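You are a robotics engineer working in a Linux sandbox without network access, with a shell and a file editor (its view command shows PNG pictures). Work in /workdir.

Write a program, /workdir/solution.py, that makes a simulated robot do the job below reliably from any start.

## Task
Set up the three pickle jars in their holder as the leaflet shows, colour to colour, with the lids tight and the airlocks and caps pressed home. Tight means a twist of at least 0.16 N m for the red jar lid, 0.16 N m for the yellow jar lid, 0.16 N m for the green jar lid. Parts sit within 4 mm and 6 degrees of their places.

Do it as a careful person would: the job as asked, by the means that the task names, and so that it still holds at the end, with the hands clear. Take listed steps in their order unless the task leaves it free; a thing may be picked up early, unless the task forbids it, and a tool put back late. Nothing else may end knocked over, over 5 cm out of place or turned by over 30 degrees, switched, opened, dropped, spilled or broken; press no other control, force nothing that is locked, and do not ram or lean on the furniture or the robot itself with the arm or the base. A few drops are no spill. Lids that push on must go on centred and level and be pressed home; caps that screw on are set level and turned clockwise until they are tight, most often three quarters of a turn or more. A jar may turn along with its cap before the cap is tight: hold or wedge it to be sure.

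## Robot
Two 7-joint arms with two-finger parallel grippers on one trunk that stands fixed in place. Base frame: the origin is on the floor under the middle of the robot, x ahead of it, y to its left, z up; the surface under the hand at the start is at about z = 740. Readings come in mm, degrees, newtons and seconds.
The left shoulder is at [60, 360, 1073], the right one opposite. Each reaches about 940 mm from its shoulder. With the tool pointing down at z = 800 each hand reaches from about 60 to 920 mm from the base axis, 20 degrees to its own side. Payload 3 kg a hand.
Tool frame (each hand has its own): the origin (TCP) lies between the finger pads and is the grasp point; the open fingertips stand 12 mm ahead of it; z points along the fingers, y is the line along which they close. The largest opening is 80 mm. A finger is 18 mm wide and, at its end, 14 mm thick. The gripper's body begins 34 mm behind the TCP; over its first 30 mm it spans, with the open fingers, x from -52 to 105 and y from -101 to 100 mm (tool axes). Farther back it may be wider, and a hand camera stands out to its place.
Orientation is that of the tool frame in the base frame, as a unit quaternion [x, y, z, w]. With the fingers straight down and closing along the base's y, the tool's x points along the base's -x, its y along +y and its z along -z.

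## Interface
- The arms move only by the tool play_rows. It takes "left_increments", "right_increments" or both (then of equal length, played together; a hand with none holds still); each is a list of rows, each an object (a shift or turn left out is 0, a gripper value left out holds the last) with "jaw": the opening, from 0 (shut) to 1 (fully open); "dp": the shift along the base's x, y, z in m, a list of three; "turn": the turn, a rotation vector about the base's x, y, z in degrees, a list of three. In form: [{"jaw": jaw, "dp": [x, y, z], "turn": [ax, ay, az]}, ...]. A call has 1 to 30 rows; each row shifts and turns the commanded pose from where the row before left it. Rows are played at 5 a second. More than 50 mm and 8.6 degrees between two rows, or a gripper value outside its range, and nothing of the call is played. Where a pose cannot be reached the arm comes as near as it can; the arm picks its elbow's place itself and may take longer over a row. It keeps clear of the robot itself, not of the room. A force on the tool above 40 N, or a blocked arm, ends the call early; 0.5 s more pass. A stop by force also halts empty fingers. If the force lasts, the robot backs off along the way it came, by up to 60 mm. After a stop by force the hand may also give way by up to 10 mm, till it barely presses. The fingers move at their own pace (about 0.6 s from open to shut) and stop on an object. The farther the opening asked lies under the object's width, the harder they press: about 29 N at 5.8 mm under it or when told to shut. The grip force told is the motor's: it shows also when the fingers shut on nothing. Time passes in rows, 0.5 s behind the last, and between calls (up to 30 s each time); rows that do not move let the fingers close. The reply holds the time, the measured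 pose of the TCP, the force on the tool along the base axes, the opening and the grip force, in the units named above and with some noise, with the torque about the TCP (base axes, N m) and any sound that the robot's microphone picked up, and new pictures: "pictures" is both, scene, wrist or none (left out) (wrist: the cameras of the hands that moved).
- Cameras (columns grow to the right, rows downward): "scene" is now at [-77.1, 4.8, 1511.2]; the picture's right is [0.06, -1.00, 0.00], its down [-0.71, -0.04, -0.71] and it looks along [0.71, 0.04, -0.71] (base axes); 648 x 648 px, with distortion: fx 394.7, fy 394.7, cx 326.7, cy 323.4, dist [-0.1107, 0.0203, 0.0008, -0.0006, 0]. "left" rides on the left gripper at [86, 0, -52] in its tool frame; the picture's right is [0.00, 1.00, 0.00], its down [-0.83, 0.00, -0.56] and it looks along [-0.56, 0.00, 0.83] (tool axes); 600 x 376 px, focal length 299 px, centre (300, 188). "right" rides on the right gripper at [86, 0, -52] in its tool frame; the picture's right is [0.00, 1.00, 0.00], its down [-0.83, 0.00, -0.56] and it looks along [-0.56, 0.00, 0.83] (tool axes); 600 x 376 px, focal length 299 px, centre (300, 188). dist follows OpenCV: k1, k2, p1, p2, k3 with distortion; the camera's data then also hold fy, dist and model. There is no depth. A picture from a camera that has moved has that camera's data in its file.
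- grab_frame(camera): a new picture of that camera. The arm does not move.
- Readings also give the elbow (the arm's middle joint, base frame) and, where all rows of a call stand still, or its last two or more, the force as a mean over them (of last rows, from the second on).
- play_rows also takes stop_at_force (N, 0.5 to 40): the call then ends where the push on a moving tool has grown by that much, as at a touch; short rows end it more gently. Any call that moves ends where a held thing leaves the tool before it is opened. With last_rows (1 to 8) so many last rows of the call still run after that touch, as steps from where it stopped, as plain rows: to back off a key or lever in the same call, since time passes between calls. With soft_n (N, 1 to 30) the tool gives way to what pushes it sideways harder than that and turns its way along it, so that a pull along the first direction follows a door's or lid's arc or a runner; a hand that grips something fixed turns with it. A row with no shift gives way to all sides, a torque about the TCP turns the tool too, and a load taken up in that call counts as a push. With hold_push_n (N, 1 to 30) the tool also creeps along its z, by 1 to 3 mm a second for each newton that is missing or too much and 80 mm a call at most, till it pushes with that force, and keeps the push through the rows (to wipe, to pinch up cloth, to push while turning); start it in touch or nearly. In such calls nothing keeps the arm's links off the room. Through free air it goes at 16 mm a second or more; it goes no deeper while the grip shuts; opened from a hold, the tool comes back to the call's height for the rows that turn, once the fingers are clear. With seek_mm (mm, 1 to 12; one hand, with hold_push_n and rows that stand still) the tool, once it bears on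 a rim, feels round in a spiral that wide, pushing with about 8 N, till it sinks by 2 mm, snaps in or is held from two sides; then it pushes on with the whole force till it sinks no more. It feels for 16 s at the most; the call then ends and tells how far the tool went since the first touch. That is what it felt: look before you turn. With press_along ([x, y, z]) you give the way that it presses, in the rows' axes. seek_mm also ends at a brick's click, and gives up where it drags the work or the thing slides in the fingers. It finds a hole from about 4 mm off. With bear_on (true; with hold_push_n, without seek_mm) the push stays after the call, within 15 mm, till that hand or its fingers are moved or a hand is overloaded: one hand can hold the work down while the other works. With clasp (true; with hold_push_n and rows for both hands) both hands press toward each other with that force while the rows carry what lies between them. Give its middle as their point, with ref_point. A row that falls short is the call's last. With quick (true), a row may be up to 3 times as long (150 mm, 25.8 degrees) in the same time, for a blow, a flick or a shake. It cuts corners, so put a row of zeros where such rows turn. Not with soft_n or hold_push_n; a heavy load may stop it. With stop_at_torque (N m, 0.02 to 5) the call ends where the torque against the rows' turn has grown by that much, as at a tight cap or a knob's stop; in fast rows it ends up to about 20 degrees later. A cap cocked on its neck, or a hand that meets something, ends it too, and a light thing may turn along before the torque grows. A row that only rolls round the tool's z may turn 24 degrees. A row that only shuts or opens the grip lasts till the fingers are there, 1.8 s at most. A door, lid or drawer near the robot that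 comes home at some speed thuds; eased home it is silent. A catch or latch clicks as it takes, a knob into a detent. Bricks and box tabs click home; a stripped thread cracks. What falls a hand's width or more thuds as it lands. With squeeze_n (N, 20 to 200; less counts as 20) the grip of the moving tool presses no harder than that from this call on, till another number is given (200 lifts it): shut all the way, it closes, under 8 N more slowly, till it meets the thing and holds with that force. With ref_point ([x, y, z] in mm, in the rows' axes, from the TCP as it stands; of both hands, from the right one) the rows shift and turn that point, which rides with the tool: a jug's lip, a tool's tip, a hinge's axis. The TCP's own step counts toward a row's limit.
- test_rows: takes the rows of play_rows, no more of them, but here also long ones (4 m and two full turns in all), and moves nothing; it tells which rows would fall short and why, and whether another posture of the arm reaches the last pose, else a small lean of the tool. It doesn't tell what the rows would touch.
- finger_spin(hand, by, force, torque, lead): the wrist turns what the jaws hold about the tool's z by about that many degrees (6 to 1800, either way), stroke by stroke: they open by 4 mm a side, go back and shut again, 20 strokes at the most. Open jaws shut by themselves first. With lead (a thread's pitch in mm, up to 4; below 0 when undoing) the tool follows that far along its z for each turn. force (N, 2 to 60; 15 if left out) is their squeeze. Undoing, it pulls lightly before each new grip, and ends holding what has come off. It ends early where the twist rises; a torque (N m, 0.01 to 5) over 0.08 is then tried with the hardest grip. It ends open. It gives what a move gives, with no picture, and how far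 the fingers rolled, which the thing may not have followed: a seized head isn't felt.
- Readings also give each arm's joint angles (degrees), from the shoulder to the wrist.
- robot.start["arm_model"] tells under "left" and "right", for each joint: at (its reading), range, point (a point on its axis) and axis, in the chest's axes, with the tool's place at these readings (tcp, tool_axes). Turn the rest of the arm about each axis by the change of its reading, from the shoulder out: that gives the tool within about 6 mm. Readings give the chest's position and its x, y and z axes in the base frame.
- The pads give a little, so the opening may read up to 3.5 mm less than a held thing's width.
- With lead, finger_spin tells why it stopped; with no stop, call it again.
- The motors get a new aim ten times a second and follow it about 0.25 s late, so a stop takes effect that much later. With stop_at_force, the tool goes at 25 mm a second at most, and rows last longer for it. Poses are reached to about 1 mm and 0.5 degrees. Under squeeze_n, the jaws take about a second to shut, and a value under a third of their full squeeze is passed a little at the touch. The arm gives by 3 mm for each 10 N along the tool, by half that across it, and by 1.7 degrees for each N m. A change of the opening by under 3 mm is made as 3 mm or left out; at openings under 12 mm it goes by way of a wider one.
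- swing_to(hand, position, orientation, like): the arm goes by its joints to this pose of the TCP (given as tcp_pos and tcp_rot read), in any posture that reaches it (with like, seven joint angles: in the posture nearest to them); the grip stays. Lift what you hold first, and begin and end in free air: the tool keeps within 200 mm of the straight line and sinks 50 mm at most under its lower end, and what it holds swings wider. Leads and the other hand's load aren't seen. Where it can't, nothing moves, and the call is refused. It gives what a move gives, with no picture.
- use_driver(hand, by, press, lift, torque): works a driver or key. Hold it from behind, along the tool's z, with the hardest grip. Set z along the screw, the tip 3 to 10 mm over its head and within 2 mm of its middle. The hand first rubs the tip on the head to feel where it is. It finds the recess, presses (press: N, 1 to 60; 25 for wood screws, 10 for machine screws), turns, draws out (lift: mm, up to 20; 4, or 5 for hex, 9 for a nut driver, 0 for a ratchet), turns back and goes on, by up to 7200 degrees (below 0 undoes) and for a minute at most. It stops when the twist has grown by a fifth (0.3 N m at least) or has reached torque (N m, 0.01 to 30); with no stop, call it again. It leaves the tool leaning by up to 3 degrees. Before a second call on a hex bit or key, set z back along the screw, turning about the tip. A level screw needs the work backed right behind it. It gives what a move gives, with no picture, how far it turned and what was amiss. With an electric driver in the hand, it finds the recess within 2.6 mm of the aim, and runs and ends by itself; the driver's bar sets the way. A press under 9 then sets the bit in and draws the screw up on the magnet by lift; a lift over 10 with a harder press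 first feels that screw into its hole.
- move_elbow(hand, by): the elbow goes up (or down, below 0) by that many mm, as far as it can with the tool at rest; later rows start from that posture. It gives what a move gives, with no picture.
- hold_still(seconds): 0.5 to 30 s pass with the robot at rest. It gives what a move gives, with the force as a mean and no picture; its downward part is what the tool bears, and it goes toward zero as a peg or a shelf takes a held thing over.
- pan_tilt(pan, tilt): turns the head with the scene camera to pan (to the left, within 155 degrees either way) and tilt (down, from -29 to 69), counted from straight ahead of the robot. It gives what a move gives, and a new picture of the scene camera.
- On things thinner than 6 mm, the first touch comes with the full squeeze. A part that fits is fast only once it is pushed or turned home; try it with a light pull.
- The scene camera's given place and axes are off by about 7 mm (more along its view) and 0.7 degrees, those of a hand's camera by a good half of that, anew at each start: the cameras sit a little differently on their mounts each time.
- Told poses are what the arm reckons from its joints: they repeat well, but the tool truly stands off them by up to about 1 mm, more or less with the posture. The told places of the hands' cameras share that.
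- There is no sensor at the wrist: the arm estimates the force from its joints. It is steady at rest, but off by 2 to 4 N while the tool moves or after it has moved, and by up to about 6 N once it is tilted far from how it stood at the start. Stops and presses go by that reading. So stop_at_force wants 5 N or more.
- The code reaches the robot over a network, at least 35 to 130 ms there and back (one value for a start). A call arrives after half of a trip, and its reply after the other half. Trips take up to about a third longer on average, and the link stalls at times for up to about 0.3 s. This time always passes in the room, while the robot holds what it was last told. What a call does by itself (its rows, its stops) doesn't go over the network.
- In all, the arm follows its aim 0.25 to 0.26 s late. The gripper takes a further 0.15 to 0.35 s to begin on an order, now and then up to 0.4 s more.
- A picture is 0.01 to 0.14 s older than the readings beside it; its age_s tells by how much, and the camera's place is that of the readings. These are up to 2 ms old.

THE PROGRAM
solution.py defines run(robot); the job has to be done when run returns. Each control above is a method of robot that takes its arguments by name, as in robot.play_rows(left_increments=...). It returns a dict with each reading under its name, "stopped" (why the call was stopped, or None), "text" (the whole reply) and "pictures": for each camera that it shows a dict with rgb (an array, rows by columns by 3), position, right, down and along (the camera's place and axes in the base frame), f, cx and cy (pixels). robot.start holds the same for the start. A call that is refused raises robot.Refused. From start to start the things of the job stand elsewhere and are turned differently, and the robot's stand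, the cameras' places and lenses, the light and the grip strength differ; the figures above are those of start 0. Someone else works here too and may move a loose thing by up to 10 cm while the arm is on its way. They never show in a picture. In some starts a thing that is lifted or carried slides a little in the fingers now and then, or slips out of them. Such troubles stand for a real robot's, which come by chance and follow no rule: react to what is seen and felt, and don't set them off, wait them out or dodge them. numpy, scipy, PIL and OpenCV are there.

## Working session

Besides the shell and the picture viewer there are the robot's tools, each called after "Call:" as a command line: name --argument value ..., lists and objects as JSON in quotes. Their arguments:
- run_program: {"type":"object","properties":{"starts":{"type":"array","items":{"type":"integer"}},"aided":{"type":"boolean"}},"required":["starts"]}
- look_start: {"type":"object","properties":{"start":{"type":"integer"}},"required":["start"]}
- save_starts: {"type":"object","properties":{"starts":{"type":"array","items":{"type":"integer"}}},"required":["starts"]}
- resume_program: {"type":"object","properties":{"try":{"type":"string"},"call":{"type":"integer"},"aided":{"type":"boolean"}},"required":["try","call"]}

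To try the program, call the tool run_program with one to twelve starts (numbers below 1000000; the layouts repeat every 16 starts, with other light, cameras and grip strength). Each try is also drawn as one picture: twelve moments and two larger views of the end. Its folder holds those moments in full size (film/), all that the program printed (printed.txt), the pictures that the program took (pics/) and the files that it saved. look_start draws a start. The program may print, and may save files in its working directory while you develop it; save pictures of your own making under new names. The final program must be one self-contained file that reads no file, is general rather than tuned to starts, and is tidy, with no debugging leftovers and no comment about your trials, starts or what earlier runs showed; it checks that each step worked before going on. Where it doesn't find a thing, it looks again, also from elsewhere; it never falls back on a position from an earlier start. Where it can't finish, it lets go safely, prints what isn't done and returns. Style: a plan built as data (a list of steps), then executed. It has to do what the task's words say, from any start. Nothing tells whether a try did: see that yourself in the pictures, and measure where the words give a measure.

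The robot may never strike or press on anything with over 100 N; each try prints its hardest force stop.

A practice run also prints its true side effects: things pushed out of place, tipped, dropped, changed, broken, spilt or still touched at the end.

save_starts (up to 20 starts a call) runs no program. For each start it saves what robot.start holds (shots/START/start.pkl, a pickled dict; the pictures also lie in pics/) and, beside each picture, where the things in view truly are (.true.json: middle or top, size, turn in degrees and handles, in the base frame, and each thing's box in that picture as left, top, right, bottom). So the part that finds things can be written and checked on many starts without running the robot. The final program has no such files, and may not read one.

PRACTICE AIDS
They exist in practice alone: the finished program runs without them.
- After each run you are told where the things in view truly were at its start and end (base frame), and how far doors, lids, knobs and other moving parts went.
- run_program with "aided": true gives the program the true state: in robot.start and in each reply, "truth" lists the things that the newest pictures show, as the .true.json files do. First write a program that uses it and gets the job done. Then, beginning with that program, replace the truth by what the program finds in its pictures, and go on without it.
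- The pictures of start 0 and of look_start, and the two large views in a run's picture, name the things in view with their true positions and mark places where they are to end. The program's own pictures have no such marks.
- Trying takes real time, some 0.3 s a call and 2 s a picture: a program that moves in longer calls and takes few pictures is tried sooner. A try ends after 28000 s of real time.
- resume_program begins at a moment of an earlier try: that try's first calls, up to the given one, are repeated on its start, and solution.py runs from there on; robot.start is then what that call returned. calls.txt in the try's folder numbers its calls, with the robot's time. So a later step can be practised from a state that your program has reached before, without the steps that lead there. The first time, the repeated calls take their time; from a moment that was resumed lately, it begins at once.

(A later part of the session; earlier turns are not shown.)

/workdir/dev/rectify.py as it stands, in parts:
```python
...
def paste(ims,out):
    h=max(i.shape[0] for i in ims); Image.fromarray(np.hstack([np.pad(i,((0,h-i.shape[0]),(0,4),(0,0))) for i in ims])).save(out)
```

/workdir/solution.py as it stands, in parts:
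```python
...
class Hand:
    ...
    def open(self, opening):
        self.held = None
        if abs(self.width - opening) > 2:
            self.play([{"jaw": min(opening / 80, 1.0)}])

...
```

View /tmp/chk/w2016.png

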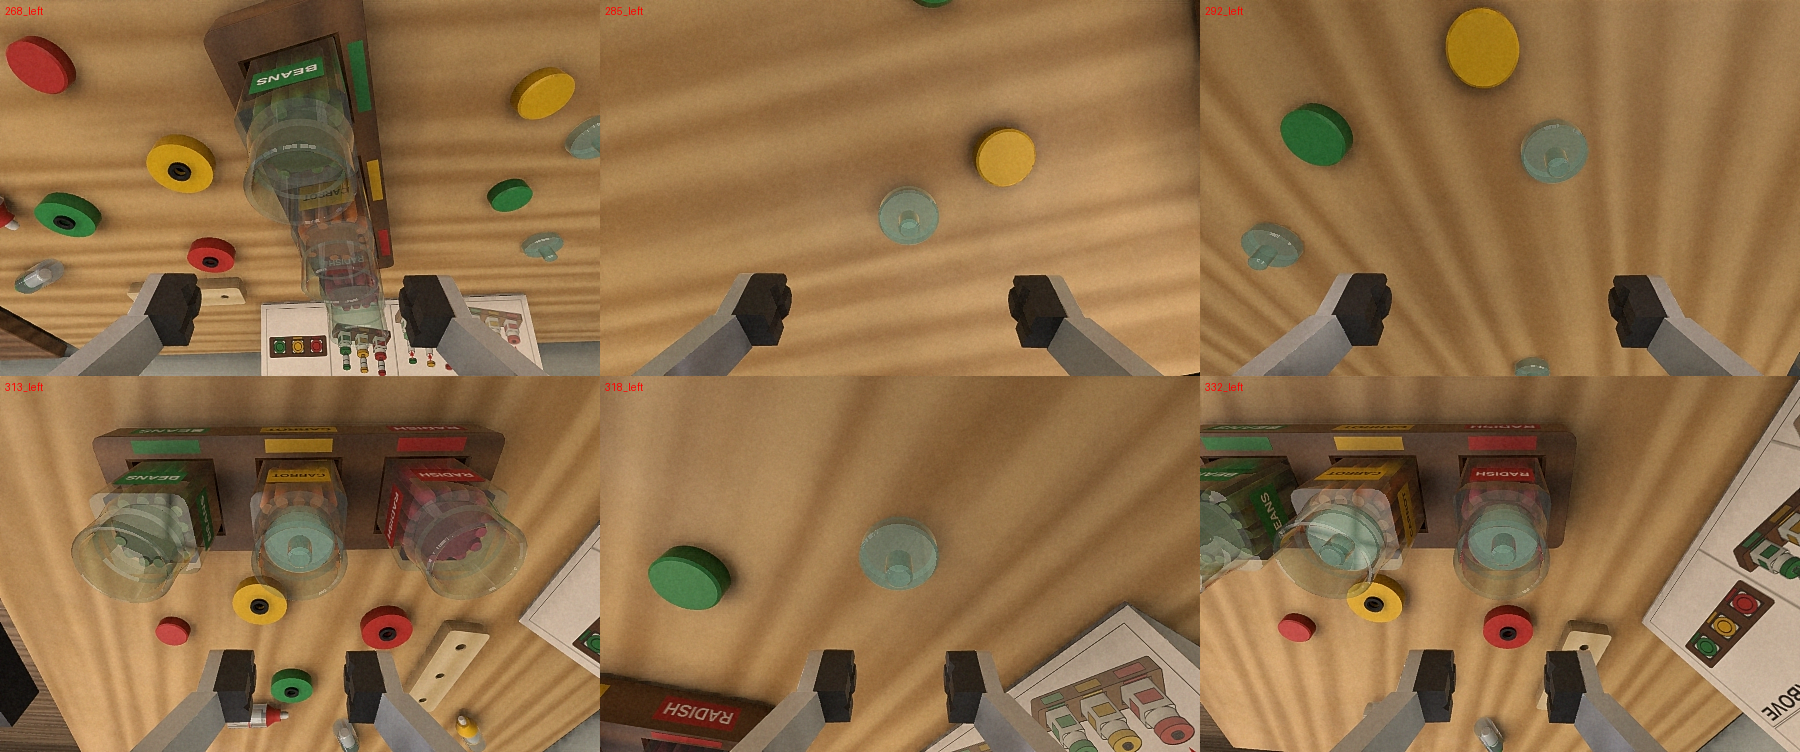

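View /tmp/chk/w2012.png

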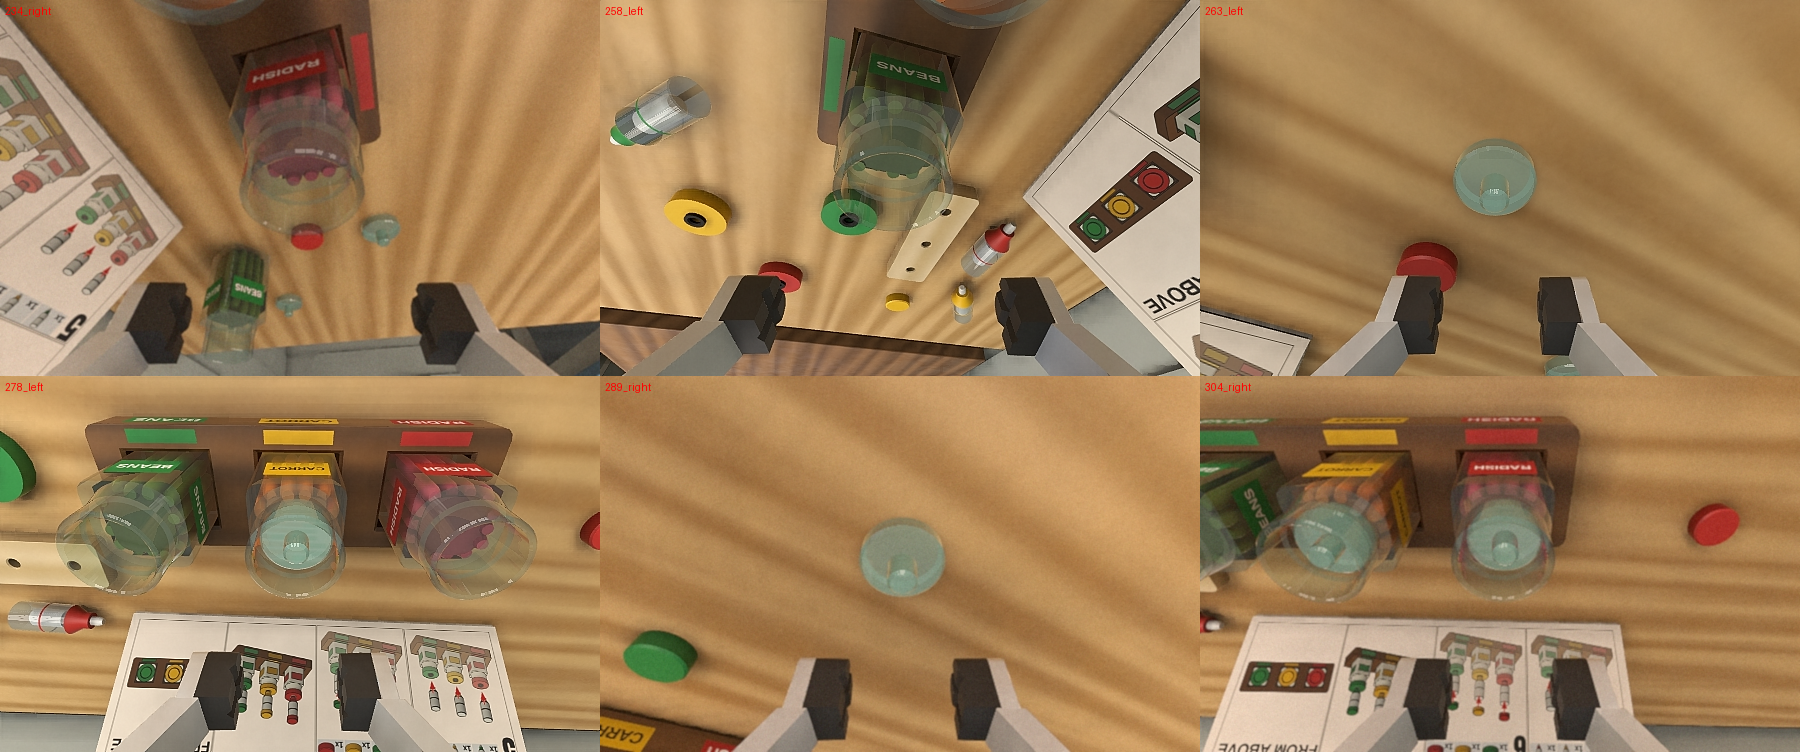

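View /tmp/chk/w2009.png

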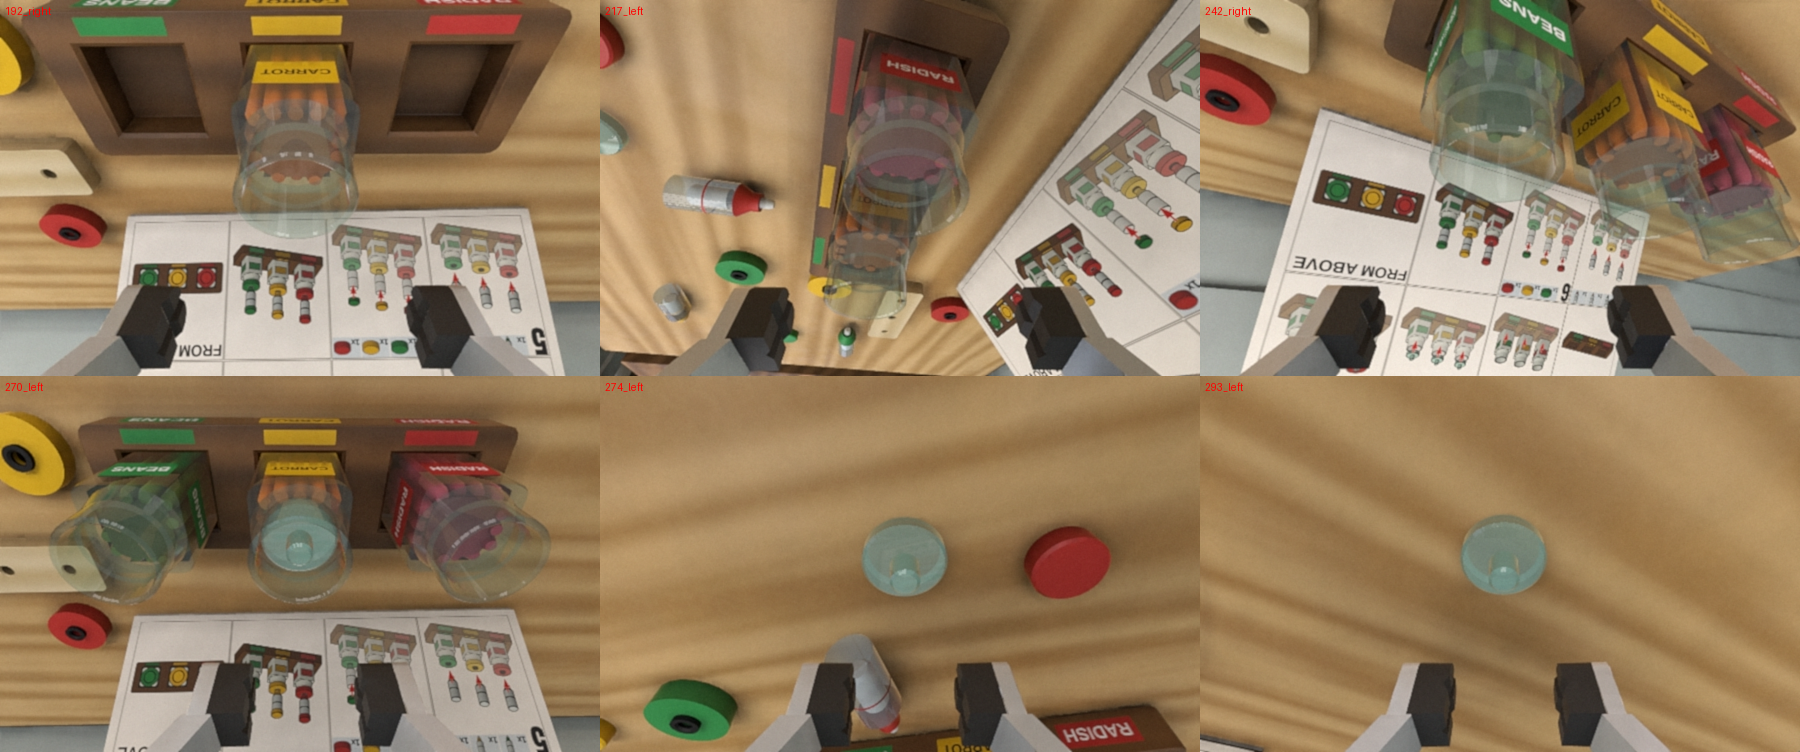

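```bash
cd /workdir && python3 - <<'E'
from PIL import Image, ImageDraw
L=[('2016','352_left'),('2009','289_left'),('2009','310_left'),('2016','718_right'),('2009','611_left'),('2012','629_right')]
im=Image.new('RGB',(1800,752))
for i,(s,n) in enumerate(L):
    p=Image.open(f'runs/037_start{s}/pics/{n}.png').convert('RGB')
    ImageDraw.Draw(p).text((5,5),s+' '+n,fill=(255,0,0))
    im.paste(p,((i%3)*600,(i//3)*376))
im.save('/tmp/chk/w_rest.png')
E
for s in 2008 2009 2010 2011 2012 2013 2014 2015 2016 2020; do echo "== $s $(md5sum < runs/037_start$s/solution.py | cut -c1-8) $(tail -1 runs/037_start$s/calls.txt)"; cat runs/037_start$s/printed.txt; done
grep -n "open(\|pickle\.\|truth\|import " solution.py | head -20
```

```text
== 2008 e36477d7 504 932.6 s play_rows
fetch forward what the jars would hem in: the green airlock slipped out of the fingers
All three jars are set up.
== 2009 e36477d7 564 973.8 s play_rows
All three jars are set up.
== 2010 e36477d7 564 1026.3 s play_rows
All three jars are set up.
== 2011 e36477d7 576 1040.0 s play_rows
All three jars are set up.
== 2012 e36477d7 581 1053.7 s play_rows
All three jars are set up.
== 2013 e36477d7 529 928.0 s play_rows
All three jars are set up.
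== 2014 e36477d7 517 866.4 s play_rows
All three jars are set up.
== 2015 e36477d7 561 986.1 s play_rows
press the yellow airlock into its lid: the yellow airlock does not show in the fingers as it should
All three jars are set up.
== 2016 e36477d7 669 1168.6 s play_rows
stand the green jar in its pocket: the green jar slipped out of the fingers
press the green airlock into its lid: the green airlock slipped out of the fingers
press the yellow cap onto its airlock: the yellow cap slipped out of the fingers
All three jars are set up.
== 2020 e36477d7 689 1218.0 s play_rows
put a weight into the red jar: the red weight slipped out of the fingers
All three jars are set up.
6:from collections import Counter
7:from collections.abc import Callable
8:from dataclasses import dataclass, replace
9:from functools import cache, cached_property, partial
10:from itertools import product
12:import cv2
13:import numpy as np
14:from numpy.linalg import inv as inverse
15:from scipy.spatial.transform import Rotation
1160:    def open(self, opening):
1756:            hand.open(80)
1785:            hand.open(80)
1972:        hand.open(hold.opening)
1989:            hand.open(hold.opening)
2006:        hand.open(0)
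2031:        hand.open(opening)
2153:        hand.open(opening)
```

View /tmp/chk/w_rest.png

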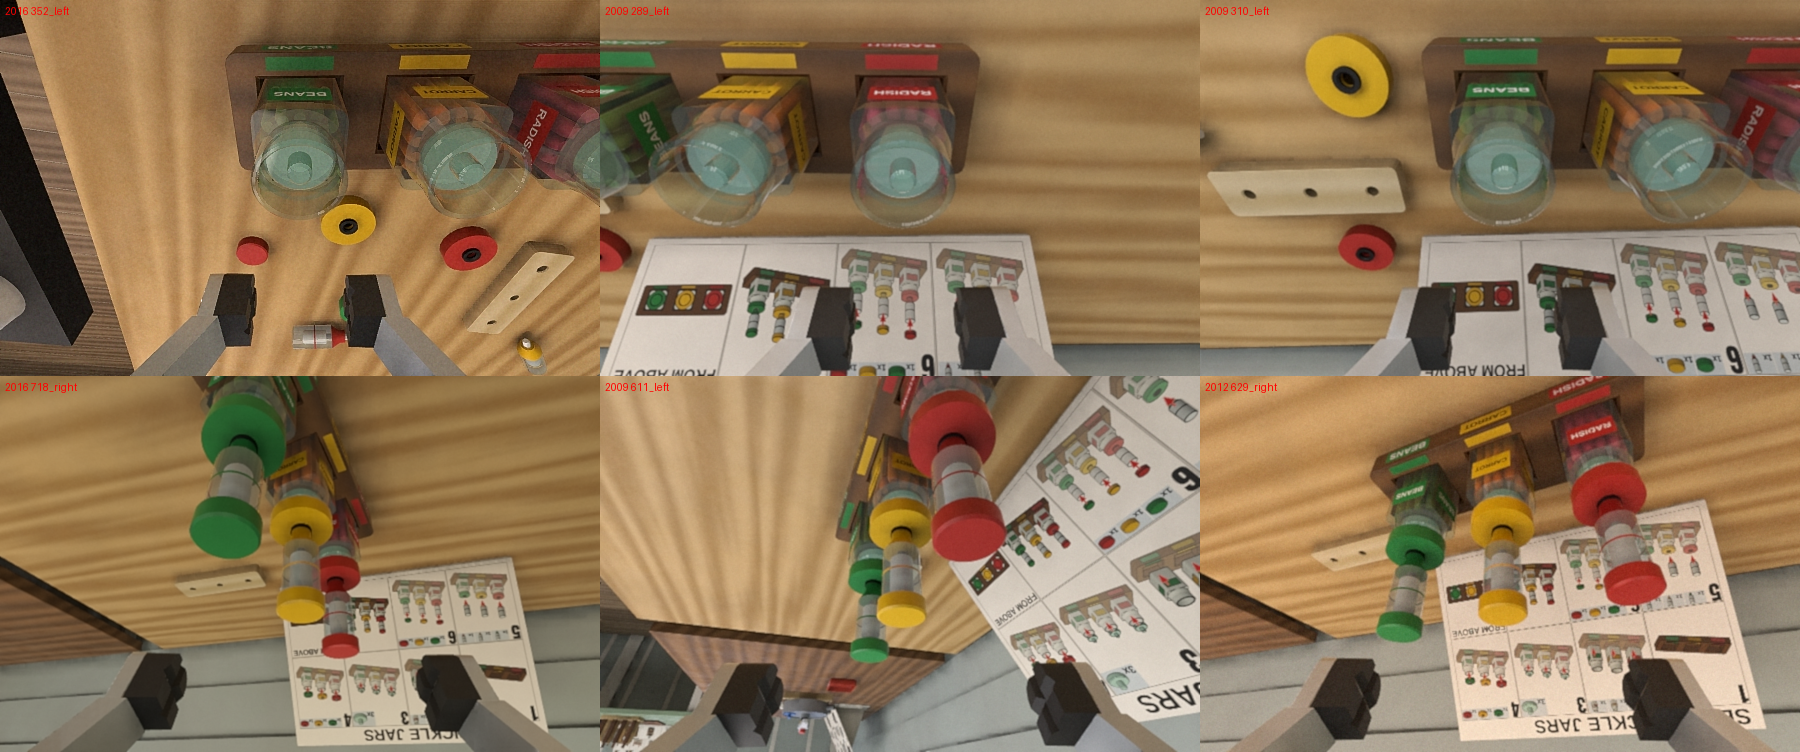

